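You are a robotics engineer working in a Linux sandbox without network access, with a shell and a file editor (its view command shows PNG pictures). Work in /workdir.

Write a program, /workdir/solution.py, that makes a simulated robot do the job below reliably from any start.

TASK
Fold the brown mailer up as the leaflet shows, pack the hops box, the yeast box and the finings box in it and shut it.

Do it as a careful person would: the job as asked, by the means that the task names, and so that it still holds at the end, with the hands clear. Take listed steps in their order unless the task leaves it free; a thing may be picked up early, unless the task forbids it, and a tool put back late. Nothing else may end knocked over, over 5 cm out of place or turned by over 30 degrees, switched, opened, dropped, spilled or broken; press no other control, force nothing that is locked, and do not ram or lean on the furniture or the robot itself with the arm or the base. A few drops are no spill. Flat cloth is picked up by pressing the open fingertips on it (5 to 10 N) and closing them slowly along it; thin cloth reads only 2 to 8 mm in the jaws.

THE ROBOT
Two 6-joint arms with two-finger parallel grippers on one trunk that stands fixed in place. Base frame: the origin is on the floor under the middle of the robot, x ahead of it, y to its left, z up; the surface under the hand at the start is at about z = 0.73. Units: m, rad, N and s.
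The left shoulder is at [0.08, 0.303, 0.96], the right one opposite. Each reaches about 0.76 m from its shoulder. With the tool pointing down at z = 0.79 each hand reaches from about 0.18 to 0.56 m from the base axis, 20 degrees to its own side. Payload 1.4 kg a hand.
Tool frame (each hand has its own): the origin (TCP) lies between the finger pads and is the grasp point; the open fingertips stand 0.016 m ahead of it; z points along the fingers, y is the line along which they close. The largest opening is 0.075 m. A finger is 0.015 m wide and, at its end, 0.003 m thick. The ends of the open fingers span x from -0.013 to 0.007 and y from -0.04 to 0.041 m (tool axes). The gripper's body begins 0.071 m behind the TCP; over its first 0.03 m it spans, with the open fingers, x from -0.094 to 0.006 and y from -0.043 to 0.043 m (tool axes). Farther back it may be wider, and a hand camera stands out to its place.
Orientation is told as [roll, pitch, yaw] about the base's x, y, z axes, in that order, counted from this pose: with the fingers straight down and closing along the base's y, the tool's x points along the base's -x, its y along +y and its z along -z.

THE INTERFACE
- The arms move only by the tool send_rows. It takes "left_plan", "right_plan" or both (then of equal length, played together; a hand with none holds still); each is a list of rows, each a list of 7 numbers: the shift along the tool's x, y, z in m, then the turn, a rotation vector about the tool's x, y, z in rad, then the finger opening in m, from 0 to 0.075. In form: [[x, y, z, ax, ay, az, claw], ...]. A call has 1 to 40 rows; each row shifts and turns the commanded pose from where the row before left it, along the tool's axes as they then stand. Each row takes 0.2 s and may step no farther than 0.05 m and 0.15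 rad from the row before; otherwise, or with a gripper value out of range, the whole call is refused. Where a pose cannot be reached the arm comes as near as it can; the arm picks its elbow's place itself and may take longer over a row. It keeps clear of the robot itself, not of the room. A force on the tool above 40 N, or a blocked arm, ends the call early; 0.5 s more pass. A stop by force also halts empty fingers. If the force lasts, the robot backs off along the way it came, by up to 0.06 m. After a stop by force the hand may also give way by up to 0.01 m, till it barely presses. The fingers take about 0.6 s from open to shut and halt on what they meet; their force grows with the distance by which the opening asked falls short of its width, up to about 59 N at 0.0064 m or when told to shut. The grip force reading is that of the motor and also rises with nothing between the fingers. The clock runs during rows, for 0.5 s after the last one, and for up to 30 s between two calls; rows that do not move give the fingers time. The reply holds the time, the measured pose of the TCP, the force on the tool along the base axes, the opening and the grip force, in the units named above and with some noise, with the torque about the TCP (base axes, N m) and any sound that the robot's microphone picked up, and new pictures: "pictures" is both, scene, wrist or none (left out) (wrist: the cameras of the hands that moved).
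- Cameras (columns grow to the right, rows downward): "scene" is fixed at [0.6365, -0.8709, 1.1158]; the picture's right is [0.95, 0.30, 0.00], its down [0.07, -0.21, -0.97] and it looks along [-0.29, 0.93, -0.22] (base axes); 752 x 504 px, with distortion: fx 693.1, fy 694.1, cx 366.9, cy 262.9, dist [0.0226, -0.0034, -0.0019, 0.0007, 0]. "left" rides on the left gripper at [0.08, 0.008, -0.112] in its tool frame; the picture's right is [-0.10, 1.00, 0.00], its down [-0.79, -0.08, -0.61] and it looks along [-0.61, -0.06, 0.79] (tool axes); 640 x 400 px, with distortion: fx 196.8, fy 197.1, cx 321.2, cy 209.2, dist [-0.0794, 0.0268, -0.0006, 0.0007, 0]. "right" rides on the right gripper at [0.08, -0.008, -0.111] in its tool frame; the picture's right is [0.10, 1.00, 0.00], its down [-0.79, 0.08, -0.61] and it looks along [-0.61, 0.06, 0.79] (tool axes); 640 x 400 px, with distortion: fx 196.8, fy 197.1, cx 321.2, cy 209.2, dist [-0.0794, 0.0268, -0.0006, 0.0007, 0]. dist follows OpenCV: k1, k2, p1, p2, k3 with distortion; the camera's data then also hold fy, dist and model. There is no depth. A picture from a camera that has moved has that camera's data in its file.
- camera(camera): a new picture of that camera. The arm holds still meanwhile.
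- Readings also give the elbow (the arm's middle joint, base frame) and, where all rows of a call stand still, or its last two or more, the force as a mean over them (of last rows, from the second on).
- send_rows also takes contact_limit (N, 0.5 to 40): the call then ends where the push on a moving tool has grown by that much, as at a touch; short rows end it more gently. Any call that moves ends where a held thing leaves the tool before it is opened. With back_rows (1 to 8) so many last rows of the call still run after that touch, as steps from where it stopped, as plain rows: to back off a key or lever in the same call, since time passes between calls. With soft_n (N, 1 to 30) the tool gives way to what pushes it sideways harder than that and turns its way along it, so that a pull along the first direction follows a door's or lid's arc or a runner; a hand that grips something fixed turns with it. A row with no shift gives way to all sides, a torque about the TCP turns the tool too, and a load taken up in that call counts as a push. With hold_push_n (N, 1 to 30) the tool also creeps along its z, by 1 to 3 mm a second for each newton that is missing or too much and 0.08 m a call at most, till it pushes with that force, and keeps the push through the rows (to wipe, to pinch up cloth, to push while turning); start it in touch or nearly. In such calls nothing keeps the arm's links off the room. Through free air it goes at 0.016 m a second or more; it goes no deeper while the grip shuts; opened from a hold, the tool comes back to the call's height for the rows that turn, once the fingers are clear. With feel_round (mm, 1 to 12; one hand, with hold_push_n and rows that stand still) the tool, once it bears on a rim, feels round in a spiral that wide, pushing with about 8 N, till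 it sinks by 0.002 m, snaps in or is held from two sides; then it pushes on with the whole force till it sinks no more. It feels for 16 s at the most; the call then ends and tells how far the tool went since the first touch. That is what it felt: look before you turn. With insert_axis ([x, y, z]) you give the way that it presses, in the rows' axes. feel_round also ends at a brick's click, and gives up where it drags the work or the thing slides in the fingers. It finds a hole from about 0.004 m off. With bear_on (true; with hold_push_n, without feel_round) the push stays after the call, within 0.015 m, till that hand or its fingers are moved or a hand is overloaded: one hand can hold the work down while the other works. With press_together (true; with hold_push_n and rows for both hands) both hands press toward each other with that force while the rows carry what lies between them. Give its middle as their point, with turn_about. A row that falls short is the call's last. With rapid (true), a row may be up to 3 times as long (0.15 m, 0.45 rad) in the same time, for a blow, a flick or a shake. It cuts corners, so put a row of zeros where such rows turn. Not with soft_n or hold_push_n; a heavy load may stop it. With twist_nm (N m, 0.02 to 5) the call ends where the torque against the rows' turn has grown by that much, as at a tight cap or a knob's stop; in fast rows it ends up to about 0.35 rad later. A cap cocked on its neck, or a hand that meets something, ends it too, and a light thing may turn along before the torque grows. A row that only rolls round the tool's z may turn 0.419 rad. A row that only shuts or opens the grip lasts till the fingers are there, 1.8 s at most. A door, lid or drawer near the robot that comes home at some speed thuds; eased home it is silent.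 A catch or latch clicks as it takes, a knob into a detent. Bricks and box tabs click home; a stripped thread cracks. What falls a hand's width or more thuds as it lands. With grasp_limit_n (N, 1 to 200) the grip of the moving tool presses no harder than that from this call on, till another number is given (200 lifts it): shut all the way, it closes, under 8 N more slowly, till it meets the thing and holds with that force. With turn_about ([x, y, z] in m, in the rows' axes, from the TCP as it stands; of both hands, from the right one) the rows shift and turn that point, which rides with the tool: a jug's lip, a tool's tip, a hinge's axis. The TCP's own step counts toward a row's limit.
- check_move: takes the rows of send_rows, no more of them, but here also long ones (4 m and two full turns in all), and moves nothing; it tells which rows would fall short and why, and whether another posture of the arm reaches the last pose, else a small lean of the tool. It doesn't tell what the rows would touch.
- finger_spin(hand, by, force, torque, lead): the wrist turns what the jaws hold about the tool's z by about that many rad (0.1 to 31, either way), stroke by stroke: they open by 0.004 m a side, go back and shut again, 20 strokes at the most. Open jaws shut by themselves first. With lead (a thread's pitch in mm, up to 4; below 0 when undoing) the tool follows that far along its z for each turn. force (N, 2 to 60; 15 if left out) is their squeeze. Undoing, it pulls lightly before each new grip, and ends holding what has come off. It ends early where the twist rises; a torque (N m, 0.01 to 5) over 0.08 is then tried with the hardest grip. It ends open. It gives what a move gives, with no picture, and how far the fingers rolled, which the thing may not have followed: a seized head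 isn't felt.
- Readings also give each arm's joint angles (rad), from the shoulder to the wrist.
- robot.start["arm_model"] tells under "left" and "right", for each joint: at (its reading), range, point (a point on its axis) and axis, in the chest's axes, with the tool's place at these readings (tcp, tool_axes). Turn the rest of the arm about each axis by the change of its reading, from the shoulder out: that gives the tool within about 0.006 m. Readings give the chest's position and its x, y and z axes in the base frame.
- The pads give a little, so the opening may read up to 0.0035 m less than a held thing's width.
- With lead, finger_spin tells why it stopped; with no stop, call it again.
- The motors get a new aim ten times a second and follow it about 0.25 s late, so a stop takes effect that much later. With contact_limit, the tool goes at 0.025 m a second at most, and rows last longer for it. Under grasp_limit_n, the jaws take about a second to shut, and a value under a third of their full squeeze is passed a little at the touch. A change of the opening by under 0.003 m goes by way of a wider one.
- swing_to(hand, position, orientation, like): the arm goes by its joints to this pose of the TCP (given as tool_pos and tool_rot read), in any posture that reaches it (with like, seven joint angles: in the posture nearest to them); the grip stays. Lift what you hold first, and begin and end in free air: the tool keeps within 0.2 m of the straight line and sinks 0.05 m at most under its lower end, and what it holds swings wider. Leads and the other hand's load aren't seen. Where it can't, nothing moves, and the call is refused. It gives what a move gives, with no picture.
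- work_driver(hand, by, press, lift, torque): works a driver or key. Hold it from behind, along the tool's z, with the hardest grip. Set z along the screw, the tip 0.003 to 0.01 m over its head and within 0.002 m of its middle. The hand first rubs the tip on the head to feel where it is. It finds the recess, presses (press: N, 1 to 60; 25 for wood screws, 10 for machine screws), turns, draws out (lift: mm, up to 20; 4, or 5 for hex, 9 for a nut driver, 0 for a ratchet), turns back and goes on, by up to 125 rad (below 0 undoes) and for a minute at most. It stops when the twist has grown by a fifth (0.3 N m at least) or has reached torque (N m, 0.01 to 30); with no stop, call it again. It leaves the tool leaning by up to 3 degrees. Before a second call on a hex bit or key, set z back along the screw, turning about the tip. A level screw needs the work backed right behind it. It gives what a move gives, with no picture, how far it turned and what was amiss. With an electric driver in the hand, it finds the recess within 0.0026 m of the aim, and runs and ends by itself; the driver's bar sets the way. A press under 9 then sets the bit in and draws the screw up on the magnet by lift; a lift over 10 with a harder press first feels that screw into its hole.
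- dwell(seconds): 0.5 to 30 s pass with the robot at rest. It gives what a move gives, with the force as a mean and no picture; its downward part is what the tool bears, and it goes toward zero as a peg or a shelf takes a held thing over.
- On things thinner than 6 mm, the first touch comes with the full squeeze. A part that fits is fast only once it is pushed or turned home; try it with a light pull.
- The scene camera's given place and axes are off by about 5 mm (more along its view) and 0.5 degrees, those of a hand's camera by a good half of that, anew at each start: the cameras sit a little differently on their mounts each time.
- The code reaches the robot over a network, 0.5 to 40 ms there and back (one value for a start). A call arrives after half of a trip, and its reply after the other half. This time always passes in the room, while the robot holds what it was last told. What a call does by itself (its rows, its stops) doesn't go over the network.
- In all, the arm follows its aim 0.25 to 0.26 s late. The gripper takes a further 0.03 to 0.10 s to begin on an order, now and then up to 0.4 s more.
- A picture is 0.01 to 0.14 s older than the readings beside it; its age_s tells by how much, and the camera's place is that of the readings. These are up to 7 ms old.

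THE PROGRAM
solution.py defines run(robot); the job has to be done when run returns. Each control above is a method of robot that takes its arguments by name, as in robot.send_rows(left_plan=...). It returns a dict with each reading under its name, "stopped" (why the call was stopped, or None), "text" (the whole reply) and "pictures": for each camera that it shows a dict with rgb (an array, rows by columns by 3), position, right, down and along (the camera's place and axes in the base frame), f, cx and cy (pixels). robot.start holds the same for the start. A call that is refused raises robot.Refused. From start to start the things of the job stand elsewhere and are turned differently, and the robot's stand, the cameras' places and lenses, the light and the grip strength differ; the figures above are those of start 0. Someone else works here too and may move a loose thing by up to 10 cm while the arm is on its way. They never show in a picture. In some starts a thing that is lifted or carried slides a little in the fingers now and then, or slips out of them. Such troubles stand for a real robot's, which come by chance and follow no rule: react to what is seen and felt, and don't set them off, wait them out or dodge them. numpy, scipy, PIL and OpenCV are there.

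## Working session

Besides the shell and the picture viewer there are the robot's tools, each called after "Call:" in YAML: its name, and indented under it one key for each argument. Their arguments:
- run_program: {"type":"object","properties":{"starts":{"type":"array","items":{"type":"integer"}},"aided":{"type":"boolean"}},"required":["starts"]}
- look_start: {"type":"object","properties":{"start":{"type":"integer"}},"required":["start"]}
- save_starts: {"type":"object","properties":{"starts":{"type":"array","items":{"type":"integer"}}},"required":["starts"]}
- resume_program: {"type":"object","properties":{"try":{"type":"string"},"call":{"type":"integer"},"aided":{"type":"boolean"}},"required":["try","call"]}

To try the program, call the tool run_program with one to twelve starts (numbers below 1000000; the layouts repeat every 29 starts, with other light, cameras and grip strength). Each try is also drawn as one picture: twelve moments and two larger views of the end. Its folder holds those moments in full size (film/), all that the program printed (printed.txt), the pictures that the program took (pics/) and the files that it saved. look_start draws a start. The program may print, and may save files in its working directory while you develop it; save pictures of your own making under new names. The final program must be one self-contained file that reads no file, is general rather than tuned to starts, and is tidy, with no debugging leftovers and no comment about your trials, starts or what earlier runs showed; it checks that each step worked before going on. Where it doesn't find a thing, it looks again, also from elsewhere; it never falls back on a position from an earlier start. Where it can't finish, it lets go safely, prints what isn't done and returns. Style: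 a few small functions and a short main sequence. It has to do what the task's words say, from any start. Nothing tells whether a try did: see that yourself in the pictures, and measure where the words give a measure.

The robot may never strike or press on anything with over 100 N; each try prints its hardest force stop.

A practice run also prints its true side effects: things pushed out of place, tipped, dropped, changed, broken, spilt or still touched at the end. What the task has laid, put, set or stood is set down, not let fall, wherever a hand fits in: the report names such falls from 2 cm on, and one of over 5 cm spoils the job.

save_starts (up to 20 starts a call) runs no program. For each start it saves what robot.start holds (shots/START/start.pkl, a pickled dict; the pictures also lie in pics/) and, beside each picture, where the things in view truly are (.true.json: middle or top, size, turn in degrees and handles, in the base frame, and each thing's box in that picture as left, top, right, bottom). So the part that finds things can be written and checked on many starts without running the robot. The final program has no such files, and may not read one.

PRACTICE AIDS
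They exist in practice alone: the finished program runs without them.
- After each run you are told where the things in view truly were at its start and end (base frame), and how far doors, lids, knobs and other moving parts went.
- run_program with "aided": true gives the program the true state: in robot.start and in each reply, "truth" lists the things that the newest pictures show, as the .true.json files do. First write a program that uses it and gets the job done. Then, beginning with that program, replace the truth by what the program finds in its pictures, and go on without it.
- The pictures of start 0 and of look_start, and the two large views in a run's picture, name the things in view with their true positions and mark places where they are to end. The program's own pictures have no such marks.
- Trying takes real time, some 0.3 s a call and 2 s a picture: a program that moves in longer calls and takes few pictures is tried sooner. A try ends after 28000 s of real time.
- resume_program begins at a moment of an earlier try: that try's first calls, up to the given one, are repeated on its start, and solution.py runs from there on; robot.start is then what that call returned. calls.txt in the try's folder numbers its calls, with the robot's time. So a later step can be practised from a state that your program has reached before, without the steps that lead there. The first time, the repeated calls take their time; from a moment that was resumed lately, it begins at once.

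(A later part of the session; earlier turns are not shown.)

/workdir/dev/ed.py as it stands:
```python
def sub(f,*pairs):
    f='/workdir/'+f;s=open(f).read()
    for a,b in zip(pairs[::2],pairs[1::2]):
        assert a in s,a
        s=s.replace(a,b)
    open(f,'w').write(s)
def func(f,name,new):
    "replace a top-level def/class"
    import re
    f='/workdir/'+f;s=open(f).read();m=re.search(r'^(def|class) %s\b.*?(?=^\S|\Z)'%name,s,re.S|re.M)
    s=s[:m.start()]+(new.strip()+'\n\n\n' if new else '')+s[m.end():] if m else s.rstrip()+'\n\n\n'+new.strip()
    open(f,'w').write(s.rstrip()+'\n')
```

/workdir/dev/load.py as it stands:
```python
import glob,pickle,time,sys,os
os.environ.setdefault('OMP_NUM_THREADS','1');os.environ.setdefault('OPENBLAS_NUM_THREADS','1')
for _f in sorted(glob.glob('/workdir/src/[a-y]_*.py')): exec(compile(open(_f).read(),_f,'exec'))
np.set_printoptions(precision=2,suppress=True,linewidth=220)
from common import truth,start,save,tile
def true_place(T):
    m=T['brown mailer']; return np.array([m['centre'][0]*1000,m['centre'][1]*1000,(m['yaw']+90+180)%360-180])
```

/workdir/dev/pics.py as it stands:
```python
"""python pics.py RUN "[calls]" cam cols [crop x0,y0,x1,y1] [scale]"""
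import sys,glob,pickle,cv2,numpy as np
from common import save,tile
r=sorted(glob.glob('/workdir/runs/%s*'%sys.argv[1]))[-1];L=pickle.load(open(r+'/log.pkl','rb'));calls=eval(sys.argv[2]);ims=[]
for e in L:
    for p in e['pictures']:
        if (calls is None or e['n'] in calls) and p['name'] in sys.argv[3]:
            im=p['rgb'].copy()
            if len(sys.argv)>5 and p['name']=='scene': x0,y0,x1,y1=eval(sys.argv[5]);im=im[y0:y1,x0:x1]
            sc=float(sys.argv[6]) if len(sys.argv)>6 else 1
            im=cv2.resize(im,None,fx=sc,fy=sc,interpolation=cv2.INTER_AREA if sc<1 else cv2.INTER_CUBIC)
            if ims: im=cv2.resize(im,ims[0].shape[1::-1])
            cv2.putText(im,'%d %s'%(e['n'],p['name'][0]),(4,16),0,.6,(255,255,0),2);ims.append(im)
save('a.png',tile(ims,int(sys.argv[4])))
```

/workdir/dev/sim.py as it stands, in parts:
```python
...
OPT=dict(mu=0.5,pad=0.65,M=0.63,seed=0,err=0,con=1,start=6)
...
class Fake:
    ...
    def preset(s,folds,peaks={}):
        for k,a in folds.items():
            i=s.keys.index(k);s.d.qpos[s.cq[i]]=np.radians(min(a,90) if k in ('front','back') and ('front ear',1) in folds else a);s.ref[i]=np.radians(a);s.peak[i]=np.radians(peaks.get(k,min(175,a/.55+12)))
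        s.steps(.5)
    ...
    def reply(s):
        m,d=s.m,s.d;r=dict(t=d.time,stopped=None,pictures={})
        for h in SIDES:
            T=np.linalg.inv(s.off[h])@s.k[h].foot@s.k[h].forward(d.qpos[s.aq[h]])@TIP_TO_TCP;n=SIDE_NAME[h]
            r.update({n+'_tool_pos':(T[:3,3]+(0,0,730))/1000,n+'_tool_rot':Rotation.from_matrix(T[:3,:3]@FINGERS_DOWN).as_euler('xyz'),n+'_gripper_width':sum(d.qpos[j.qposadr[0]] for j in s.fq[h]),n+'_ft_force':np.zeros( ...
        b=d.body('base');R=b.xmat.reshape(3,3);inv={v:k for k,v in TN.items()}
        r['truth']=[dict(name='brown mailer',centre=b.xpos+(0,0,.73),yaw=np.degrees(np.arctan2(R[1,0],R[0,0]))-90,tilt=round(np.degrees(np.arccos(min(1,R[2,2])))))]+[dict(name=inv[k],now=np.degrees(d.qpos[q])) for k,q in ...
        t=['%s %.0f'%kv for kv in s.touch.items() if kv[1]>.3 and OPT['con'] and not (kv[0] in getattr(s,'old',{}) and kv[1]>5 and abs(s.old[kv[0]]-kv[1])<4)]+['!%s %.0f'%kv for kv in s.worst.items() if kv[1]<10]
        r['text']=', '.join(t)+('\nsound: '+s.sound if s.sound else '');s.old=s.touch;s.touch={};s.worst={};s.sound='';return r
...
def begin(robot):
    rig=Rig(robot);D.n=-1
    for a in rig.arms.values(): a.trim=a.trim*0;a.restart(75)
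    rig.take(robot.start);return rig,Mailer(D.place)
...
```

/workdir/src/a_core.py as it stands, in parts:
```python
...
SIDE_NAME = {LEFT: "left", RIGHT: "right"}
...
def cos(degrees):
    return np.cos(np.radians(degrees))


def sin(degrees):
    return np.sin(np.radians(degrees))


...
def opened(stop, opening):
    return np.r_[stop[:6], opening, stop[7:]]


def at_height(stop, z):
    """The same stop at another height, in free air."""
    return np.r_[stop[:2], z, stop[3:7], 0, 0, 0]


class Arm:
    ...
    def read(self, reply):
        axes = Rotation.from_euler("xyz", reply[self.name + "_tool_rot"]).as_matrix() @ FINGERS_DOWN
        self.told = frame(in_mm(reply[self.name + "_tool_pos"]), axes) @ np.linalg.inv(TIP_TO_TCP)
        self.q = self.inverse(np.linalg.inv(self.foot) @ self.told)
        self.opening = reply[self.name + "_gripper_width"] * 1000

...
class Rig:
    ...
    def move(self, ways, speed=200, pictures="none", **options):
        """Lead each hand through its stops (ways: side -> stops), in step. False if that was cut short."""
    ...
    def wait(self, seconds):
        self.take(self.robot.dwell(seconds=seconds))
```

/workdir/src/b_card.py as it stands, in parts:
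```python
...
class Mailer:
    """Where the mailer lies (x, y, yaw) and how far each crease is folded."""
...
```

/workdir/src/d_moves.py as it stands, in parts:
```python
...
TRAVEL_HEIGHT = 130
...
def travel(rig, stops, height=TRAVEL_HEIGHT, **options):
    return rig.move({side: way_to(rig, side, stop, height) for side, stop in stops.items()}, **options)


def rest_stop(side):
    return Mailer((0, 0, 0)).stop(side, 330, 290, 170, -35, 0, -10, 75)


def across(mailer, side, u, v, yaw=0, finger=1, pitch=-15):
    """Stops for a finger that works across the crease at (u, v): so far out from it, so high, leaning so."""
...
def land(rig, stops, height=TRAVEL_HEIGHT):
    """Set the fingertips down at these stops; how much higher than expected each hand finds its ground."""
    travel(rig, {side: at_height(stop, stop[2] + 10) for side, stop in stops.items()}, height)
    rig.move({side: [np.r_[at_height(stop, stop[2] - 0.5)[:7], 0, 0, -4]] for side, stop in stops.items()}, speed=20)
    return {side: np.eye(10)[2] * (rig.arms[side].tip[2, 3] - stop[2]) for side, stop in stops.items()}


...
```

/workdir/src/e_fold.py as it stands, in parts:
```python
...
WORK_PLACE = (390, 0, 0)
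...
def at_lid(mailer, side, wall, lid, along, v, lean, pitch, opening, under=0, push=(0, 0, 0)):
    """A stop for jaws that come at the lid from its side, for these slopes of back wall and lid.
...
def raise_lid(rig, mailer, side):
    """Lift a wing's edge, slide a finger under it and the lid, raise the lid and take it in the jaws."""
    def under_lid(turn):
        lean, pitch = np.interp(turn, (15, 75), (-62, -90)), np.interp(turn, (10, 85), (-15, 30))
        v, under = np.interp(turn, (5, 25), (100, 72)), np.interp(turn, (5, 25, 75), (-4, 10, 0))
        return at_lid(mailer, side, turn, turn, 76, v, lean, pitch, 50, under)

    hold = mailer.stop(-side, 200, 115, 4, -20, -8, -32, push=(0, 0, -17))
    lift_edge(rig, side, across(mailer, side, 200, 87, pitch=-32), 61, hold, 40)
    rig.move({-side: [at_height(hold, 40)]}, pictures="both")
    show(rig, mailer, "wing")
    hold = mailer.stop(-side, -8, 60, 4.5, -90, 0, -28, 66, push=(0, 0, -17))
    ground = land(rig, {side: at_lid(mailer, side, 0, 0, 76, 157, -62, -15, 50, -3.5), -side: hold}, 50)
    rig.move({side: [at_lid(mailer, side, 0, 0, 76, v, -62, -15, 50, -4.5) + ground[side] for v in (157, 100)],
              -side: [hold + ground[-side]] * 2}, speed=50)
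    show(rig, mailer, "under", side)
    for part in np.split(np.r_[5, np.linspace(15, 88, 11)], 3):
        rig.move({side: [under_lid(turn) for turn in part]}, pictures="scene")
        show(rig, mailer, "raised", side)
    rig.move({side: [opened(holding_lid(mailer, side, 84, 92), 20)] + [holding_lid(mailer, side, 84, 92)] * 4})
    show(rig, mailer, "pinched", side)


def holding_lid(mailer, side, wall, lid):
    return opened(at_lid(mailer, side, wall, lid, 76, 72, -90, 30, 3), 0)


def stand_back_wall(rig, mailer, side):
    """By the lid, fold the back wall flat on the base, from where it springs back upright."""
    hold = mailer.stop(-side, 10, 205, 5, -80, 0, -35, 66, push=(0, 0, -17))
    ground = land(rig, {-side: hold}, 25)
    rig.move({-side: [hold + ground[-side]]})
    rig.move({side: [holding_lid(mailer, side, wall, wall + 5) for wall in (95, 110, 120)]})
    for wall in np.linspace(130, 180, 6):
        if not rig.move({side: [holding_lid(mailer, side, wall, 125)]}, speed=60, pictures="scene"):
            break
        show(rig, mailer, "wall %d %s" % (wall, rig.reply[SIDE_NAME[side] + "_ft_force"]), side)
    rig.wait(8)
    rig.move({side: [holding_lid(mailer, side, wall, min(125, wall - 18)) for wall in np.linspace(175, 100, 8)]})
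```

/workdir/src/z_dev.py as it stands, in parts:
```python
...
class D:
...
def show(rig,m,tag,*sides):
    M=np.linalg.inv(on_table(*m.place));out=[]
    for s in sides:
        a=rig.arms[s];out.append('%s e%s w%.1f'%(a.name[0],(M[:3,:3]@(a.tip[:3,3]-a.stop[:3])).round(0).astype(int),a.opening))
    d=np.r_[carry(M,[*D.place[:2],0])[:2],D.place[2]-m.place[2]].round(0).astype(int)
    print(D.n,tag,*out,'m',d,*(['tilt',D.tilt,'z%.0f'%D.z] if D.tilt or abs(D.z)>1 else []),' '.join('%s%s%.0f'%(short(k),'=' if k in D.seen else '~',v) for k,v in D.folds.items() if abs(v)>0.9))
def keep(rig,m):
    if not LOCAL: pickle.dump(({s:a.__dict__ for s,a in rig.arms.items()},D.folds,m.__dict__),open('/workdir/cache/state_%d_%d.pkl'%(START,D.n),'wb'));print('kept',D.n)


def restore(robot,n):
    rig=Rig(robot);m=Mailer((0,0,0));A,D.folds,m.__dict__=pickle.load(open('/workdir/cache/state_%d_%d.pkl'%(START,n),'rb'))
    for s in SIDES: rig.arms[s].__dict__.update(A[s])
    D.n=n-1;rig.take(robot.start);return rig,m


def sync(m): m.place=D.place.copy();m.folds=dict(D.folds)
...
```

```bash
cd /workdir/dev && python - <<'E'
from ed import *
sub('src/e_fold.py',"np.interp(turn, (15, 75), (-62, -90)), np.interp(turn, (10, 85), (-15, 30))","np.interp(turn, (10, 55), (-62, -90)), np.interp(turn, (10, 55), (-15, 25))",
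"(5, 25, 75), (-4, 10, 0)","(5, 25, 55), (-4, 8, 0)","np.linspace(15, 88, 11)","np.linspace(12, 58, 8)",
"[opened(holding_lid(mailer, side, 84, 92), 20)] + [holding_lid(mailer, side, 84, 92)] * 4","[opened(holding_lid(mailer, side, 53, 60), 20)] + [holding_lid(mailer, side, 53, 60)] * 4",
"76, 72, -90, 30, 3","76, 72, -90, 25, 3","(95, 110, 120)","(65, 80, 95, 110, 120)")
sub('dev/sim.py',"OPT['con'] and not","OPT['con'] and (OPT['con']>1 or not any(x in kv[0] for x in ('tip','mid','top+','top-'))) and not")
E
python sim.py x10 391 -47 -2 | cut -c1-220; cd ..; ./mk x10
```

```text
3 touch l e[-4  0  0] w60.4 r e[-3  0  0] w-0.1 m [0 0 0] 
4 lifted l e[-1  1 -2] w60.5 m [2 1 0] lw=38
6 wing m [-1  2 -1] lw=10
9 under l e[ 0  1 -1] w50.0 m [ 0  2 -1] lw=24
10 raised l e[ 5  6 -4] w50.1 m [ 3  1 -3] BA=10 LI=8 lw=25
11 raised l e[ 1  1 -3] w50.1 m [ 5  0 -4] BA=34 LI=8 lw=15
   #12 !LJ3 -21
12 raised l e[-8  4 -4] w50.1 m [ 5  0 -4] BA=61 LI=7 lw=14
   #13 !LJ3 -21
13 pinched l e[-18   6  -5] w3.0 m [ 4  1 -4] BA=67 LI=-4 lw=3
   #17 r_backear:r_outer 7, !LJ3 -10
18 wall 130 [0. 0. 0.] l e[10  5  6] w3.1 m [-14  -1  -1] tilt 3 z8 BA=116 LI=12 lo=-2 lw=4 rfe=1 rbe=-1 ro=1 rt=2
19 wall 140 [0. 0. 0.] l e[12  5  7] w3.1 m [-13  -2  -2] tilt 3 z6 BA=122 LI=6 lw=5 rfe=3 rbe=-5 ro=3
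   #20 r_backear:r_outer 1, base:l_backear 5, base:r_backear 5, l_backear:l_outer 3
20 wall 150 [0. 0. 0.] l e[14  5 10] w3.1 m [-12  -3  -2] tilt 3 z5 BA=129 lbe=-1 lw=5 rfe=3 rbe=-4 ro=3
   #21 base:l_backear 15, base:r_backear 15, r_backear:r_outer 3
21 wall 160 [0. 0. 0.] l e[19  7 13] w3.1 m [-10  -4  -3] tilt 1 z2 BA=131 lbe=-2 lw=5 rfe=2 rbe=-3 ro=1
   #22 base:l_backear 21, base:r_backear 20
22 wall 170 [0. 0. 0.] l e[23  7 19] w3.2 m [-8 -6 -3] FR=1 BA=132 LI=1 lbe=-3 lt=1 li=1 lw=5 rfe=1 rbe=-3
   #23 base:l_backear 28, base:r_backear 28
23 wall 180 [0. 0. 0.] l e[27  5 28] w3.3 m [-4 -9 -4] FR=1 BA=132 LI=4 lbe=-3 lt=1 li=1 lw=6 rfe=1 rbe=-3
   #25 base:l_backear 42, base:r_backear 42
26 free m [-16  -4  -1] BA=72 LI=3 TU=-1 lbe=-1 lw=9 rbe=-1
sim 53 s in 23 s
```

```bash
cd /workdir/dev && python - <<'E'
from ed import *
func('src/e_fold.py','slide','''
def slide(rig, mailer, place):
    """Drag the blank toward a place, under the fingertips of both hands."""
    def stop(side, at, z, push=(0, 0, 0)):
        return np.r_[Mailer(at).stop(side, 20, 135, z, -50, 0, -10)[:7], push]

    def drag(side):
        way = (stop(side, place, 0) - stop(side, mailer.place, 0))[:2]
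        push = (*(way * 4 / (np.linalg.norm(way) + 3)), -5)
        return [stop(side, at, 4, push) + ground[side] for at in np.linspace(mailer.place, beyond, 5)] + [
            stop(side, beyond, 5), stop(side, beyond, 30)]

    beyond = mailer.place + 1.3 * (np.array(place) - mailer.place)
    ground = land(rig, {side: stop(side, mailer.place, 4) for side in SIDES})
    rig.move({side: drag(side) for side in SIDES}, speed=70)
''')
func('src/z_dev.py','look','''
def look(rig,m,tag='look'):
    rig.move({s:[at_height(rig.arms[s].stop,max(rig.arms[s].stop[2],40)),m.stop(s,20,150,170,-60,0,-20,75)] for s in SIDES},pictures='wrist');show(rig,m,tag);sync(m)
''')
E
cat > x10.py <<'E'
def trial(robot):
    rig,m=begin(robot);D.m=m;s=1
    slide(rig,m,(320,0,0));look(rig,m)
    raise_lid(rig,m,s);keep(rig,m)
    if rig.arms[s].opening<0.5: return
    stand_back_wall(rig,m,s);keep(rig,m)
    rig.move({s: [opened(holding_lid(m,s,100, 82), 75)] * 3 + [at_lid(m, s, 100, 82, 130, 190, -90, 30, 75, 36)]},pictures='both');show(rig,m,'free')
E
python sim.py x10 391 -47 -2 | cut -c1-220; cd ..; ./mk x10
```

```text
4 look m [-67  44   1] 
7 touch l e[-4  0  0] w60.4 r e[-3 -1  0] w-0.1 m [0 0 0] 
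8 lifted l e[-2  1 -2] w60.5 m [2 1 0] lw=38
10 wing m [-1  1 -1] lw=10
13 under l e[1 1 0] w50.0 m [ 0  2 -1] lw=24
14 raised l e[ 5  5 -3] w50.1 m [ 4  1 -3] BA=10 LI=8 lw=25
15 raised l e[ 1  1 -2] w50.1 m [ 5  0 -4] BA=35 LI=8 lw=15
16 raised l e[ 1  1 -2] w50.1 m [ 5  0 -4] BA=57 LI=8 lw=15
17 pinched l e[ 3  1 -1] w3.1 m [ 5  0 -4] BA=55 LI=7 TU=-1 lw=3
   #21 r_backear:r_outer 10
   #22 !LJ3 10
22 wall 130 [0. 0. 0.] l e[9 2 7] w3.0 m [-3 -3 -1] tilt 2 z4 BA=118 LI=11 lo=-2 lw=2 rfe=2 rbe=-3 ro=2
   #23 r_backear:r_outer 1, !LJ3 6
23 wall 140 [0. 0. 0.] l e[10  2  9] w3.0 m [-2 -4 -1] tilt 2 z3 BA=125 LI=4 lfe=-1 lo=-2 lw=2 rfe=2 rbe=-2 ro=2
   #24 r_backear:r_outer 3, base:l_backear 12, l_backear:l_outer 7, base:r_backear 12, !LJ3 3
24 wall 150 [0. 0. 0.] l e[12  3 12] w3.0 m [-1 -5 -1] tilt 1 z2 BA=131 lo=-2 lw=2 rfe=1 rbe=-2 ro=1
   #25 base:l_backear 24, base:r_backear 24, l_backear:l_outer 11, !LJ3 2
25 wall 160 [0. 0. 0.] l e[16  3 17] w3.0 m [ 0 -7 -1] FR=1 BA=132 lbe=-2 lt=1 li=1 lw=2 rfe=1 rbe=-3
   #26 base:l_backear 31, base:r_backear 31, !LJ3 1, !LJ4 -1
26 wall 170 [0. 0. 0.] l e[20  2 26] w3.1 m [ 2 -8 -2] FR=1 BA=132 LI=3 lbe=-2 lt=1 li=1 lw=3 rfe=1 rbe=-3 rw=1
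   #27 !beamL 5, !LJ4 -13
27 wall 180 [0. 0. 0.] l e[24  0 35] w3.2 m [  6 -11  -3] FR=1 BA=133 LI=6 lfe=1 lbe=-2 lt=1 li=1 lw=4 rfe=1 rbe=-3 rt=-1 ri=1 rw=2
   #29 base:l_backear 48, base:r_backear 48, !beamL 8, !LJ4 -6, !LJ3 1
30 free m [-5 -7  0] BA=73 LI=4 lfe=1 lbe=-1 lw=9 rbe=-1 rw=1
sim 65 s in 27 s
```

Call:
run_program:
  starts: [6]
  aided: true

```text
start 6: the program ran to its end; ended at 68 s after 31 calls; force stops 2, the hardest at 41 N; side effects: refill box right inner is still touched; picture: runs/033_start6/film.png
truly, at the start (base frame, m): brown mailer middle [0.391, -0.047, 0.731], turned -92.0 degrees; hops box middle [0.602, 0.195, 0.738], turned -26.0 degrees; brown mailer inside top [0.395, -0.047, 0.733], turned -92.0 degrees; yeast box middle [0.543, -0.317, 0.738], turned -75.0 degrees; finings box middle [0.689, -0.358, 0.738], turned -34.0 degrees; brown mailer right inner wall middle [0.383, -0.255, 0.731], turned to 0.0 degrees (shut 90.0, open 0.0); brown mailer right wall top middle [0.385, -0.218, 0.731], turned to 0.0 degrees (shut 90.0, open 0.0); brown mailer right front ear middle [0.292, -0.166, 0.731], turned to -0.0 degrees (shut 90.0, open 0.0); brown mailer right outer wall middle [0.386, -0.18, 0.731], turned to 0.0 degrees (shut 90.0, open 0.0); brown mailer left front ear middle [0.301, 0.079, 0.731], turned to -0.0 degrees (shut 90.0, open 0.0); brown mailer right back ear middle [0.481, -0.173, 0.731], turned to 0.0 degrees (shut 90.0, open 0.0); brown mailer front wall middle [0.295, -0.043, 0.731], turned to 0.0 degrees (shut 90.0, open 0.0); brown mailer left outer wall middle [0.396, 0.086, 0.731], turned to 0.0 degrees (shut 90.0, open 0.0); brown mailer left wall top middle [0.398, 0.124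, 0.731], turned to 0.0 degrees (shut 90.0, open 0.0); brown mailer left inner wall middle [0.399, 0.161, 0.731], turned to 0.0 degrees (shut 90.0, open 0.0); brown mailer back wall middle [0.487, -0.051, 0.731], turned to -0.0 degrees (shut 90.0, open 0.0)
truly, at the end (base frame, m): brown mailer middle [0.333, -0.011, 0.732], turned -94.0 degrees; hops box middle [0.605, 0.181, 0.738], turned -16.0 degrees; brown mailer inside top [0.337, -0.011, 0.733], turned -94.0 degrees; yeast box middle [0.543, -0.317, 0.738], turned -75.0 degrees; finings box middle [0.689, -0.358, 0.738], turned -34.0 degrees; brown mailer right inner wall middle [0.319, -0.218, 0.731], turned to 0.2 degrees (shut 90.0, open 0.0); brown mailer right wall top middle [0.322, -0.181, 0.731], turned to -0.2 degrees (shut 90.0, open 0.0); brown mailer right outer wall middle [0.324, -0.143, 0.732], turned to 0.0 degrees (shut 90.0, open 0.0); brown mailer right back ear middle [0.397, -0.138, 0.763], turned to -0.8 degrees (shut 90.0, open 0.0); brown mailer left lid wing middle [0.428, 0.096, 0.857], turned to 6.9 degrees (shut 90.0, open 0.0); brown mailer right front ear middle [0.23, -0.127, 0.732], turned to 0.9 degrees (shut 90.0, open 0.0); brown mailer right lid wing middle [0.416, -0.129, 0.857], turned to -0.0 degrees (shut 90.0, open 0.0); brown mailer left back ear middle [0.412, 0.107, 0.763], turned to -0.8 degrees (shut 90.0, open 0.0); brown mailer left inner wall middle [0.346, 0.197, 0.732], turned to -0.0 degrees (shut 90.0, open 0.0); brown mailer left wall top middle [0.344, 0.16, 0.732], turned to 0.4 degrees (shut 90.0, open 0.0); brown mailer back wall middle [0.405, -0.015, 0.764], turned to 71.9 degrees (shut 90.0, open 0.0)
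truly, parts that move: brown mailer right inner wall turns from 90 (shut) to 0 (open) degrees: 0 at the start, 0 to 0.5 on the way, 0.2 at the end; brown mailer right wall top turns from 90 (shut) to 0 (open) degrees: 0 at the start, -0.5 to 0.3 on the way, -0.2 at the end; brown mailer right front ear turns from 90 (shut) to 0 (open) degrees: -0 at the start, -0 to 0.9 on the way, 0.9 at the end; brown mailer right outer wall turns from 90 (shut) to 0 (open) degrees: 0 at the start, 0 to 1 on the way, 0 at the end; brown mailer left front ear turns from 90 (shut) to 0 (open) degrees: -0 at the start, -0 to 0.1 on the way, 0.1 at the end; brown mailer right back ear turns from 90 (shut) to 0 (open) degrees: 0 at the start, -4.4 to 0.1 on the way, -0.8 at the end; brown mailer front wall turns from 90 (shut) to 0 (open) degrees: 0 at the start, 0 to 0.1 on the way, 0.1 at the end; brown mailer left outer wall turns from 90 (shut) to 0 (open) degrees: 0 at the start, 0 to 0.1 on the way, 0 at the end
6 look m [-67  42   3] 
9 touch l e[-7 -1 -1] w59.9 r e[-6 -3 -4] w0.0 m [0 0 0] 
10 lifted l e[ -1 -22  -2] w59.9 m [0 1 0] lw=8
12 wing m [-1  1 -1] lw=8
15 under l e[-2  2  0] w50.0 m [-1  1 -1] BA=2 lw=19
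16 raised l e[ 3  4 -6] w50.0 m [ 0  1 -1] BA=12 LI=6 lw=22
17 raised l e[ 7  4 -7] w50.0 m [ 0  1 -1] BA=29 LI=9 lw=12
18 raised l e[ 6  1 -3] w50.0 m [ 0  1 -1] BA=51 LI=10 lw=10
19 pinched l e[2 0 0] w2.2 m [ 0  1 -1] BA=52 LI=9 lw=4
kept 19
24 wall 130 [-0.9, 12.2, 8.8] l e[11  0 12] w2.2 m [-10   1   0] tilt 1 z2 BA=104 LI=26 lw=5 ro=1
25 wall 140 [-2.8, 17.1, 10.4] l e[14  1 16] w2.2 m [-10   0   0] tilt 1 z2 BA=107 LI=26 lw=5
26 wall 150 [-3.9, 18.0, 11.4] l e[18  0 22] w2.6 m [-10  -1   0] BA=108 LI=27 lw=6
27 wall 160 [-5.2, 18.1, 13.6] l e[21  0 29] w2.6 m [-9 -2  0] BA=108 LI=29 lw=6
   #28 stopped in row 2 (left hand): the force on the tool passed its limit at 41 N (the readings are from after the stop); the commanded pose is now the measured one
   #30 stopped in row 4 (left hand): the force on the tool passed its limit at 40 N (the readings are from after the stop); the commanded pose is now the measured one
kept 30
31 free m [ 7 -9 -4] BA=72 lw=7
```

```bash
cd /workdir/dev && cat > x11.py <<'E'
def trial(robot):
    rig,m=restore(robot,19);D.m=m;s=1
    rig.move({-s:[at_height(rig.arms[-s].stop,30),rest_stop(-s)]})
    m.place[0]+=60
    rig.move({s:[holding_lid(m,s,70,70)]},pictures='both');show(rig,m,'carried',s);sync(m)
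    hold = m.stop(-s, 10, 205, 5, -80, 0, -35, 66, push=(0, 0, -17));g=land(rig,{-s:hold},25);rig.move({-s:[hold+g[-s]]})
    def H(w,P): return np.r_[holding_lid(m,s,w,min(w,125))[:7],-P*sin(w),0,P*cos(w)]
    for w,P in ((90,2),(110,3),(125,3),(135,4),(145,5),(150,8),(155,12),(160,15)):
        ok=rig.move({s:[H(w,P)]},speed=60,pictures='scene');show(rig,m,'wall %d %s'%(w,rig.reply['left_ft_force']),s)
        if not ok: break
    rig.wait(10)
    rig.move({s:[holding_lid(m,s,w,l) for w,l in ((125,110),(115,90),(105,70))]},pictures='scene');show(rig,m,'rev',s)
    rig.move({s:[holding_lid(m,s,105,50)]},pictures='scene');show(rig,m,'rev',s)
    rig.move({s:[holding_lid(m,s,90,65)]+[opened(holding_lid(m,s,85,60),75)]*3},pictures='both');show(rig,m,'free')
E
cd ..; ./mk x11; grep -n "^19\|^ *19" runs/033_start6/calls.txt | cut -c1-150
```

```text
19:19 41.9 s send_rows
```

Call:
resume_program:
  try: "runs/033_start6"
  call: 19
  aided: true

```text
start 6: the program ran to its end; ended at 78 s after 17 calls; force stops 0; side effects: refill box right inner is still touched; picture: runs/034_start6/film.png
truly, at the start (base frame, m): brown mailer middle [0.391, -0.047, 0.731], turned -92.0 degrees; hops box middle [0.602, 0.195, 0.738], turned -26.0 degrees; brown mailer inside top [0.395, -0.047, 0.733], turned -92.0 degrees; yeast box middle [0.543, -0.317, 0.738], turned -75.0 degrees; finings box middle [0.689, -0.358, 0.738], turned -34.0 degrees; brown mailer right inner wall middle [0.383, -0.255, 0.731], turned to 0.0 degrees (shut 90.0, open 0.0); brown mailer right wall top middle [0.385, -0.218, 0.731], turned to 0.0 degrees (shut 90.0, open 0.0); brown mailer right front ear middle [0.292, -0.166, 0.731], turned to -0.0 degrees (shut 90.0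, open 0.0); brown mailer right outer wall middle [0.386, -0.18, 0.731], turned to 0.0 degrees (shut 90.0, open 0.0); brown mailer left front ear middle [0.301, 0.079, 0.731], turned to -0.0 degrees (shut 90.0, open 0.0); brown mailer right back ear middle [0.481, -0.173, 0.731], turned to 0.0 degrees (shut 90.0, open 0.0); brown mailer front wall middle [0.295, -0.043, 0.731], turned to 0.0 degrees (shut 90.0, open 0.0); brown mailer left outer wall middle [0.396, 0.086, 0.731], turned to 0.0 degrees (shut 90.0, open 0.0); brown mailer left wall top middle [0.398, 0.124, 0.731], turned to 0.0 degrees (shut 90.0, open 0.0); brown mailer left inner wall middle [0.399, 0.161, 0.731], turned to 0.0 degrees (shut 90.0, open 0.0); brown mailer back wall middle [0.487, -0.051, 0.731], turned to -0.0 degrees (shut 90.0, open 0.0)
truly, at the end (base frame, m): brown mailer middle [0.361, -0.005, 0.732], turned -91.0 degrees; hops box middle [0.605, 0.181, 0.738], turned -16.0 degrees; brown mailer inside top [0.365, -0.005, 0.733], turned -91.0 degrees; yeast box middle [0.543, -0.317, 0.738], turned -75.0 degrees; finings box middle [0.689, -0.358, 0.738], turned -34.0 degrees; brown mailer right inner wall middle [0.36, -0.213, 0.731], turned to 0.4 degrees (shut 90.0, open 0.0); brown mailer left lid wing middle [0.458, 0.107, 0.856], turned to 6.6 degrees (shut 90.0, open 0.0); brown mailer right wall top middle [0.36, -0.176, 0.731], turned to -0.4 degrees (shut 90.0, open 0.0); brown mailer right outer wall middle [0.36, -0.138, 0.732], turned to -0.0 degrees (shut 90.0, open 0.0); brown mailer lid middle [0.459, -0.006, 0.854], turned to -16.2 degrees (shut 90.0, open 0.0); brown mailer tuck flap middle [0.498, -0.006, 0.936], turned to 0.1 degrees (shut 90.0, open 0.0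); brown mailer right back ear middle [0.431, -0.128, 0.764], turned to -7.6 degrees (shut 90.0, open 0.0); brown mailer left back ear middle [0.433, 0.117, 0.764], turned to -7.6 degrees (shut 90.0, open 0.0); brown mailer right front ear middle [0.266, -0.127, 0.733], turned to 1.0 degrees (shut 90.0, open 0.0); brown mailer back wall middle [0.428, -0.006, 0.766], turned to 81.0 degrees (shut 90.0, open 0.0); brown mailer right lid wing middle [0.458, -0.119, 0.854], turned to -0.0 degrees (shut 90.0, open 0.0)
truly, parts that move: brown mailer right inner wall turns from 90 (shut) to 0 (open) degrees: 0 at the start, 0 to 2.2 on the way, 0.4 at the end; brown mailer right wall top turns from 90 (shut) to 0 (open) degrees: 0 at the start, -0.4 to 1.5 on the way, -0.4 at the end; brown mailer right front ear turns from 90 (shut) to 0 (open) degrees: -0 at the start, -0 to 1 on the way, 1 at the end; brown mailer right outer wall turns from 90 (shut) to 0 (open) degrees: 0 at the start, -3 to 1 on the way, -0 at the end; brown mailer left front ear turns from 90 (shut) to 0 (open) degrees: -0 at the start, -0 to 0.1 on the way, 0.1 at the end; brown mailer right back ear turns from 90 (shut) to 0 (open) degrees: 0 at the start, -20.3 to 0.1 on the way, -7.6 at the end; brown mailer front wall turns from 90 (shut) to 0 (open) degrees: 0 at the start, 0 to 0.1 on the way, 0.1 at the end; brown mailer left outer wall turns from 90 (shut) to 0 (open) degrees: 0 at the start, -0.6 to 0 on the way, 0 at the end
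21 carried l e[-7 -1  1] w2.2 m [-30  -2   0] tilt 4 z6 BA=52 LI=12 lw=4
25 wall 90 [5.6, 6.3, 2.4] l e[3 2 2] w2.2 m [4 2 0] BA=88 LI=4 lw=4
26 wall 110 [2.4, 7.4, 3.3] l e[1 2 1] w2.2 m [4 2 0] tilt 1 z1 BA=111 lw=4
27 wall 125 [-0.1, 6.3, 5.8] l e[-2  2 -1] w2.2 m [4 1 0] tilt 1 z2 BA~111 LI=-2 lw=4 rbe=-1 ro=1
28 wall 135 [2.3, 4.5, 3.3] l e[2 2 2] w2.2 m [4 1 0] tilt 1 z2 BA~111 LI=-3 lw=4 rbe=-1
29 wall 145 [-0.9, 10.9, 9.1] l e[5 2 5] w2.2 m [4 1 0] BA~111 LI=-6 lw=4 rbe=-1
30 wall 150 [-2.2, 15.7, 11.6] l e[5 2 6] w2.2 m [3 1 0] BA~111 LI=-6 lbe=-2 lw=4 rbe=-3
31 wall 155 [-6.7, 14.8, 16.2] l e[5 3 7] w2.2 m [4 0 0] BA~111 LI=-8 lbe=-5 lw=4 rbe=-5
32 wall 160 [-5.9, 16.0, 13.9] l e[5 2 8] w2.6 m [4 0 0] BA~111 LI=-9 lbe=-9 lw=4 rbe=-9
34 rev l e[16 -1  6] w2.2 m [ 6 -1 -1] BA=88 LI=-10 lbe=-8 lw=4 rbe=-8
35 rev l e[19 -3  8] w2.2 m [ 6 -1 -1] BA=87 LI=-30 lbe=-8 lw=3 rbe=-8
36 free m [ 5 -1 -1] BA=81 LI=-16 lbe=-8 lw=7 rfe=1 rbe=-8
```

```bash
cd /workdir/dev
python - <<'E'
from ed import *
func('src/d_moves.py','hold_down','''
def hold_down(rig, side, hold, height=TRAVEL_HEIGHT):
    rig.move({side: [hold + land(rig, {side: hold}, height)[side]]})
''')
func('src/e_fold.py','holding_lid','''
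def holding_lid(mailer, side, wall, lid, force=0):
    return opened(at_lid(mailer, side, wall, lid, 76, 72, -90, 25, 3, 0, (-force * sin(wall), 0, force * cos(wall))), 0)


def on_base(mailer, side, u):
    return mailer.stop(side, u, 60, 4.5, -90, 0, -28, 66, push=(0, 0, -17))


def on_side_flap(mailer, side):
    return mailer.stop(side, 10, 195, 5, -80, 0, -35, 66, push=(0, 0, -17))
''')
func('src/e_fold.py','stand_back_wall','''
def stand_back_wall(rig, mailer, side):
    """By the lid, fold the back wall far over, from where it springs back upright; then go to the work place."""
    hold_down(rig, -side, on_side_flap(mailer, -side), 25)
    rig.move({side: [holding_lid(mailer, side, wall, min(wall, 108), force) for wall, force in
                     ((70, 2), (90, 2), (108, 3), (122, 4), (134, 5), (146, 8), (158, 15))]}, speed=60)
    rig.wait(10)
    rig.move({-side: [at_height(rig.arms[-side].stop, 25), rest_stop(-side)]}, pictures="both")
    show(rig, mailer, "over", side)
    there = Mailer(WORK_PLACE)
    rig.move({side: [holding_lid(mailer, side, wall, wall - 22) for wall in (130, 110, 90)]
              + [holding_lid(there, side, 85, 68)]})
    rig.move({side: [opened(holding_lid(there, side, 85, 68), 75)] * 3
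              + [at_lid(there, side, 85, 68, 120, 175, -80, 10, 75, 36)]})
    mailer.place = there.place


def raise_front_wall(rig, mailer, side):
    """Tip the blank back by its lid, put a finger under the front wall and bend that up."""
    def on_lid(wall, lid, off=0):
        u, z = 61.4 + 69 * cos(wall) + 70 * cos(lid) - off * sin(lid), 69 * sin(wall) + 70 * sin(lid) + off * cos(lid)
        return mailer.stop(-side, u - 4, 40, z + 3, -60, -15, -25)

    def under_wall(turn):
        below = 19 * np.tan(np.radians(max(0, 58 - turn))) + 1.5
        return flap(50 * cos(turn) + below * sin(turn), 2 + 50 * sin(turn) - below * cos(turn), -32, 75,
                    2.5 * sin(turn), -2 * cos(turn))

    flap = across(mailer, side, -61.4, 55, -90, -1, -25)
    wall, lid = mailer.folds["back"], mailer.folds["back"] + mailer.folds["lid"]
    travel(rig, {-side: on_lid(wall, lid, 25), side: flap(78, 110, -20, 75)})
    rig.move({-side: [on_lid(wall - back, lid - 1.15 * back) for back in (0, 10, 20, 30)]}, speed=80, pictures="both")
    show(rig, mailer, "tipped", -side)
    rig.move({side: [flap(78, 25, -22, 75), flap(70, 6, -30, 75), flap(56, 5, -32, 75)]}, speed=100)
    rig.move({-side: [on_lid(wall - back, lid - 1.15 * back) for back in (20, 10)] + [on_lid(wall, lid, 25)]}, speed=80, pictures="both")
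    show(rig, mailer, "dropped", side)
    hold_down(rig, -side, on_base(mailer, -side, 5), 100)
    show(rig, mailer, "held", side, -side)
    rig.move({side: [under_wall(turn) for turn in np.linspace(24, 95, 9)]}, speed=60, pictures="both")
    show(rig, mailer, "raised", side)
    rig.move({side: [at_height(under_wall(turn), under_wall(turn)[2]) for turn in (80, 60, 45)] + [flap(65, 70, -20, 75)]})


def stand_front_wall(rig, mailer, side):
    """Fold the front wall far over, from where it springs back upright."""
    def behind(turn, force=0):
        return flap(54 * cos(turn) + 5 * sin(turn), 1.5 + 54 * sin(turn) - 4 * cos(turn), -20, 0,
                    force * sin(turn + 12), -force * cos(turn + 12))

    flap = across(mailer, side, -61.4, 20, -90, -1, -20)
    slope = mailer.folds["front"]
    hold_down(rig, -side, on_side_flap(mailer, -side), 90)
    travel(rig, {side: behind(slope - 25)}, 90)
    rig.move({side: [behind(turn, 2 * (turn > 80)) for turn in np.linspace(slope - 10, 130, 9)]
              + [behind(140, 6), behind(152, 17)]}, speed=60)
    rig.wait(10)
    rig.move({side: [behind(152, 17)]}, pictures="both")
    show(rig, mailer, "over %s" % rig.reply[SIDE_NAME[side] + "_ft_force"], side)
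    rig.move({side: [behind(turn) for turn in (135, 115, 95, 75)]})
''')
sub('src/e_fold.py',"hold = mailer.stop(-side, -8, 60, 4.5, -90, 0, -28, 66, push=(0, 0, -17))","hold = on_base(mailer, -side, -8)")
func('src/z_dev.py','look','''
def look(rig,m,tag='look'):
    rig.move({s:[at_height(rig.arms[s].stop,max(rig.arms[s].stop[2],100)),m.stop(s,-20,190,170,-60,0,-20,75)] for s in SIDES},pictures='both');show(rig,m,tag);sync(m)
''')
E
cat > x10.py <<'E'
def trial(robot):
    rig,m=begin(robot);D.m=m;s=1
    slide(rig,m,(325,0,0));look(rig,m)
    raise_lid(rig,m,s)
    if rig.arms[s].opening<0.5: return
    stand_back_wall(rig,m,s);look(rig,m);keep(rig,m)
    raise_front_wall(rig,m,-s);look(rig,m);keep(rig,m)
    if m.folds['front']<20: return
    stand_front_wall(rig,m,-s);look(rig,m);keep(rig,m)
E
python sim.py x10 391 -47 -2 | cut -c1-220 | tail -n +9; cd ..; ./mk x10
```

```text
   #16 Lbody:l_wing 3
16 raised l e[ 1  1 -2] w50.1 m [ 1  2 -1] BA=54 LI=7 lw=13
17 pinched l e[ 2  1 -1] w3.0 m [ 1  2 -1] BA=51 LI=10
   #21 l_backear:l_outer 19, base:l_backear 226, base:r_backear 226, r_backear:r_outer 19
   #22 base:l_backear 216, base:r_backear 217
   #23 base:l_backear 198, base:r_backear 198
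23 over l e[ 9 -6 17] w3.0 m [-2 -5 -1] BA=135 LI=-21 TU=1 lbe=-5 lt=1 li=1 rbe=-5
   #24 base:l_backear 153, base:r_backear 153, l_backear:l_outer 13, r_backear:r_outer 13
26 look m [-11   6  -1] BA=73 LI=-6 lbe=-1 lw=9 rfe=1 rbe=-1
   #27 Lbody:tuck 1
   #28 !LJ3 -21
28 tipped l e[-10   3  -2] w-0.0 m [2 0 0] tilt 12 z13 BA=55 LI=-8 lbe=-1 lw=9 rfe=1 rbe=-1
   #29 !beamR 0
   #30 !LJ3 -21
30 dropped r e[0 0 0] w75.0 m [1 0 0] tilt 7 z8 BA=55 LI=-8 lbe=-1 lw=9 rfe=1 rbe=-1
   #31 !arms 2
   #32 !arms 4
   #33 !arms -7
33 held r e[-1 -2 -2] w75.1 l e[0 0 0] w65.9 m [ 2 -1  1] FR=13 BA=56 LI=-8 lbe=-1 lw=9 rbe=-1
   #34 !arms -8
34 raised r e[0 1 1] w75.1 m [2 0 1] FR=92 BA=56 LI=-8 lbe=-1 lw=9 rbe=-1
   #35 !arms -7
   #36 !arms -8
36 look m [2 0 1] FR=44 BA=56 LI=-8 lbe=-1 lw=9 rbe=-1
   #40 !beamR 10
43 over [0. 0. 0.] r e[-16 -18 -16] w-0.0 m [81 29 24] FR=9 BA=60 LI=-7 lbe=-1 lw=10 rbe=-2 rw=-1
45 look m [81 29 24] FR=25 BA=60 LI=-7 lbe=-1 lw=10 rbe=-1 rw=-1
sim 118 s in 54 s
```

```bash
cd /workdir/dev && python - <<'E'
from ed import *
sub('src/e_fold.py',"travel(rig, {side: behind(slope - 25)}, 90)","travel(rig, {side: flap(69 * cos(slope) + 20, 54 * sin(slope) - 12, -20)}, 90)",
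"u, z = 61.4 + 69 * cos(wall) + 70 * cos(lid) - off * sin(lid), 69 * sin(wall) + 70 * sin(lid) + off * cos(lid)","u, z = 61.4 + 69 * cos(wall) + 60 * cos(lid) - off * sin(lid), 69 * sin(wall) + 60 * sin(lid) + off * cos(lid)",
"u - 4, 40, z + 3, -60, -15, -25","u - 4, 55, z + 3, -45, -10, -38","-61.4, 55, -90, -1, -25","-61.4, 70, -90, -1, -25","u, 60, 4.5, -90, 0, -28","u, 65, 4.5, -90, 0, -30")
E
cat > x11.py <<'E'
def trial(robot):
    robot.preset({'back':75,'lid':-12},{'back':145,'lid':35})
    rig,m=begin(robot);D.m=m;s=1;look(rig,m)
    raise_front_wall(rig,m,-s);look(rig,m)
    stand_front_wall(rig,m,-s);look(rig,m)
E
python sim.py x11 385 0 0 | cut -c1-220; cd ..; ./mk x10
```

```text
1 look m [0 0 0] BA=75 LI=-12
3 tipped l e[-1  0  0] w-0.0 m [2 0 0] tilt 15 z16 BA=58 LI=-14
   #4 !beamR 6
5 dropped r e[0 0 0] w75.0 m [1 0 0] tilt 7 z8 BA=58 LI=-14
   #6 !arms 6
   #7 l_backear:l_outer 1, !arms 3
   #8 !arms 1
8 held r e[-1 -2 -2] w75.1 l e[ 0 -1  0] w66.0 m [3 0 1] FR=12 BA=59 LI=-14
   #9 !arms 1
9 raised r e[0 1 1] w75.1 m [3 0 1] FR=91 BA=59 LI=-14
   #10 !arms 9
   #11 !arms -0
11 look m [2 0 1] FR=43 BA=60 LI=-14
   #15 !beamR 2
   #16 r_frontear:r_outer 41, l_frontear:l_outer 38, base:l_frontear 344, base:r_frontear 345
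   #17 base:l_frontear 308, base:r_frontear 307, l_frontear:l_outer 26, r_frontear:r_outer 25
   #18 base:l_frontear 226, base:r_frontear 224, l_frontear:l_outer 10, r_frontear:r_outer 9
18 over [0. 0. 0.] r e[ 5 -2  7] w0.0 m [18 -1  3] FR=136 BA=59 LI=-16 lfe=-7 lw=-1 rfe=-7 rt=1 ri=1
20 look m [18 -1  3] FR=80 BA=58 LI=-15
sim 53 s in 12 s
```

```bash
cd /workdir/dev && python - <<'E'
from ed import *
sub('src/e_fold.py',"force * sin(turn + 12), -force * cos(turn + 12)","force * sin(turn + 20), -force * cos(turn + 20)","behind(152, 17)","behind(148, 19)")
E
cd ..; ./mk x10
```

```text
(no output)
```

Call:
run_program:
  starts: [6]
  aided: true

```text
start 6: the program ran to its end; ended at 94 s after 38 calls; force stops 3, the hardest at 45 N; side effects: none; picture: runs/035_start6/film.png
truly, at the start (base frame, m): brown mailer middle [0.391, -0.047, 0.731], turned -92.0 degrees; hops box middle [0.602, 0.195, 0.738], turned -26.0 degrees; brown mailer inside top [0.395, -0.047, 0.733], turned -92.0 degrees; yeast box middle [0.543, -0.317, 0.738], turned -75.0 degrees; finings box middle [0.689, -0.358, 0.738], turned -34.0 degrees; brown mailer right inner wall middle [0.383, -0.255, 0.731], turned to 0.0 degrees (shut 90.0, open 0.0); brown mailer right wall top middle [0.385, -0.218, 0.731], turned to 0.0 degrees (shut 90.0, open 0.0); brown mailer right front ear middle [0.292, -0.166, 0.731], turned to -0.0 degrees (shut 90.0, open 0.0); brown mailer right outer wall middle [0.386, -0.18, 0.731], turned to 0.0 degrees (shut 90.0, open 0.0); brown mailer left front ear middle [0.301, 0.079, 0.731], turned to -0.0 degrees (shut 90.0, open 0.0); brown mailer right back ear middle [0.481, -0.173, 0.731], turned to 0.0 degrees (shut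 90.0, open 0.0); brown mailer front wall middle [0.295, -0.043, 0.731], turned to 0.0 degrees (shut 90.0, open 0.0); brown mailer left outer wall middle [0.396, 0.086, 0.731], turned to 0.0 degrees (shut 90.0, open 0.0); brown mailer left wall top middle [0.398, 0.124, 0.731], turned to 0.0 degrees (shut 90.0, open 0.0); brown mailer left inner wall middle [0.399, 0.161, 0.731], turned to 0.0 degrees (shut 90.0, open 0.0); brown mailer back wall middle [0.487, -0.051, 0.731], turned to -0.0 degrees (shut 90.0, open 0.0)
truly, at the end (base frame, m): brown mailer middle [0.345, 0.002, 0.731], turned -83.0 degrees; hops box middle [0.608, 0.166, 0.738], turned -14.0 degrees; brown mailer inside top [0.349, 0.003, 0.733], turned -83.0 degrees; yeast box middle [0.543, -0.317, 0.738], turned -75.0 degrees; finings box middle [0.689, -0.358, 0.738], turned -34.0 degrees; brown mailer left inner wall middle [0.32, 0.209, 0.732], turned to -0.0 degrees (shut 90.0, open 0.0); brown mailer left wall top middle [0.324, 0.172, 0.732], turned to 0.3 degrees (shut 90.0, open 0.0); brown mailer right inner wall middle [0.37, -0.204, 0.732], turned to 0.2 degrees (shut 90.0, open 0.0); brown mailer right wall top middle [0.366, -0.167, 0.732], turned to -0.2 degrees (shut 90.0, open 0.0); brown mailer left lid wing middle [0.46, 0.129, 0.842], turned to 12.7 degrees (shut 90.0, open 0.0); brown mailer left outer wall middle [0.329, 0.134, 0.732], turned to 0.1 degrees (shut 90.0, open 0.0); brown mailer right lid wing middle [0.492, -0.094, 0.838], turned to -0.5 degrees (shut 90.0, open 0.0); brown mailer right outer wall middle [0.361, -0.13, 0.732], turned to 0.1 degrees (shut 90.0, open 0.0); brown mailer left back ear middle [0.408, 0.133, 0.76], turned to -1.3 degrees (shut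 90.0, open 0.0); brown mailer right back ear middle [0.438, -0.11, 0.76], turned to -1.3 degrees (shut 90.0, open 0.0); brown mailer left front ear middle [0.236, 0.112, 0.732], turned to 0.9 degrees (shut 90.0, open 0.0)
truly, parts that move: brown mailer right inner wall turns from 90 (shut) to 0 (open) degrees: 0 at the start, 0 to 0.3 on the way, 0.2 at the end; brown mailer right wall top turns from 90 (shut) to 0 (open) degrees: 0 at the start, -0.3 to 0.3 on the way, -0.2 at the end; brown mailer right front ear turns from 90 (shut) to 0 (open) degrees: -0 at the start, -0 to 0.3 on the way, 0.3 at the end; brown mailer right outer wall turns from 90 (shut) to 0 (open) degrees: 0 at the start, 0 to 0.1 on the way, 0.1 at the end; brown mailer left front ear turns from 90 (shut) to 0 (open) degrees: -0 at the start, -0 to 1 on the way, 0.9 at the end; brown mailer right back ear turns from 90 (shut) to 0 (open) degrees: 0 at the start, -6.1 to 0.1 on the way, -1.3 at the end; brown mailer front wall turns from 90 (shut) to 0 (open) degrees: 0 at the start, 0 to 0.4 on the way, 0.1 at the end; brown mailer left outer wall turns from 90 (shut) to 0 (open) degrees: 0 at the start, 0 to 0.8 on the way, 0.1 at the end
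6 look m [-64  43   3] 
9 touch l e[-6 -1  0] w60.3 r e[-6 -3 -3] w0.0 m [1 0 0] 
10 lifted l e[-3 -2 -2] w60.3 m [1 0 0] lw=36
12 wing m [0 1 0] lw=12
15 under l e[-1  2  0] w50.3 m [0 1 0] lw=21
16 raised l e[ 3  5 -6] w50.7 m [ 0  1 -1] BA=12 LI=6 lw=22
17 raised l e[ 7  4 -8] w50.7 m [ 1  1 -1] BA=29 LI=10 lw=15
18 raised l e[ 4  0 -3] w50.3 m [ 1  1 -1] BA=52 LI=9 lw=14
19 pinched l e[2 1 1] w2.2 m [ 1  1 -1] BA=52 LI=10 lw=4
   #23 stopped in row 23 (left hand): the force on the tool passed its limit at 44 N (the readings are from after the stop); the commanded pose is now the measured one
25 over l e[ 2 -2  3] w2.2 m [-1 -9 -2] tilt 1 z2 BA=133 LI=-17 lbe=-1 lw=4 rbe~-4
   #27 left hand out of reach, approached as far as the arm can: row 1 (row 1: the arm can't take that pose from this posture; short by 0.0 m and 0.052 rad)
28 look m [-46   2   7] BA~68 LI=-8 lbe=-1 lw=13 rbe=-1
kept 28
30 tipped l e[ -1   9 -12] w0.0 m [14  0  0] tilt 38 z39 BA=62 LI=-8 lbe=-1 lw=13 rbe~-1
   #31 right hand out of reach, approached as far as the arm can: row 4 (row 4: the arm would meet the robot's body; short by 0.012 m and 0.0 rad)
32 dropped r e[1 1 1] w74.7 m [12  1  0] tilt 34 z36 BA=58 LI=-9 lfe=1 lbe=-1 lw=13 rbe~-1
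   #34 stopped in row 4 (left hand): the force on the tool passed its limit at 44 N (the readings are from after the stop); the commanded pose is now the measured one
   #35 stopped in row 3 (left hand): the force on the tool passed its limit at 45 N (the readings are from after the stop); the commanded pose is now the measured one
35 held r e[1 1 1] w74.7 l e[0 0 0] w67.7 m [1 0 0] BA=60 LI~-9 lbe=-1 lw=13 rbe~-1
   #36 right hand out of reach, approached as far as the arm can: row 1 (row 1: the arm would meet the robot's body; short by 0.009 m and 0.035 rad)
36 raised r e[0 0 0] w74.7 m [1 0 0] BA=60 LI~-9 lbe=-1 lw=13 rbe~-1
   #37 right hand out of reach, approached as far as the arm can: row 4 (row 4: the arm would meet the robot's body; short by 0.005 m and 0.0 rad)
38 look m [1 0 0] BA~60 LI~-9 lbe=-1 lw=13 rbe=-1
kept 38
```

```bash
cd /workdir/dev && cat > an7.py <<'E'
exec(open('load.py').read())
L=pickle.load(open(sorted(glob.glob('/workdir/runs/%s*'%sys.argv[1]))[-1]+'/log.pkl','rb'))
for e in L[int(sys.argv[2]):]:
    t=e['things'].get('left back ear');a=np.array(t['axis']);print(e['n'],'%.0f'%(np.degrees(np.arctan2(a[2],a[0]))%180),t['now'],e['force'][1],end=' | ')
E
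python an7.py 034 5; python pics.py 035 "[25,28,30,32]" scene 4 "100,100,560,470"
```

```text
24 56 0.0 [-2.8, -0.4, -2.1] | 25 88 0.0 [5.6, 6.3, 2.4] | 26 111 0.0 [2.4, 7.4, 3.3] | 27 129 0.0 [-0.1, 6.3, 5.8] | 28 132 0.0 [2.3, 4.5, 3.3] | 29 135 -0.7 [-0.9, 10.9, 9.1] | 30 137 -2.4 [-2.2, 15.7, 11.6] | 31 139 -5.3 [-6.7, 14.8, 16.2] | 32 141 -9.1 [-5.9, 16.0, 13.9] | 33 145 -20.3 [-5.5, 12.8, 11.5] | 34 88 -7.6 [-0.5, 1.1, 5.8] | 35 87 -7.6 [0.5, 0.2, 6.6] | 36 81 -7.6 [-9.4, -1.7, 0.6] | 
```

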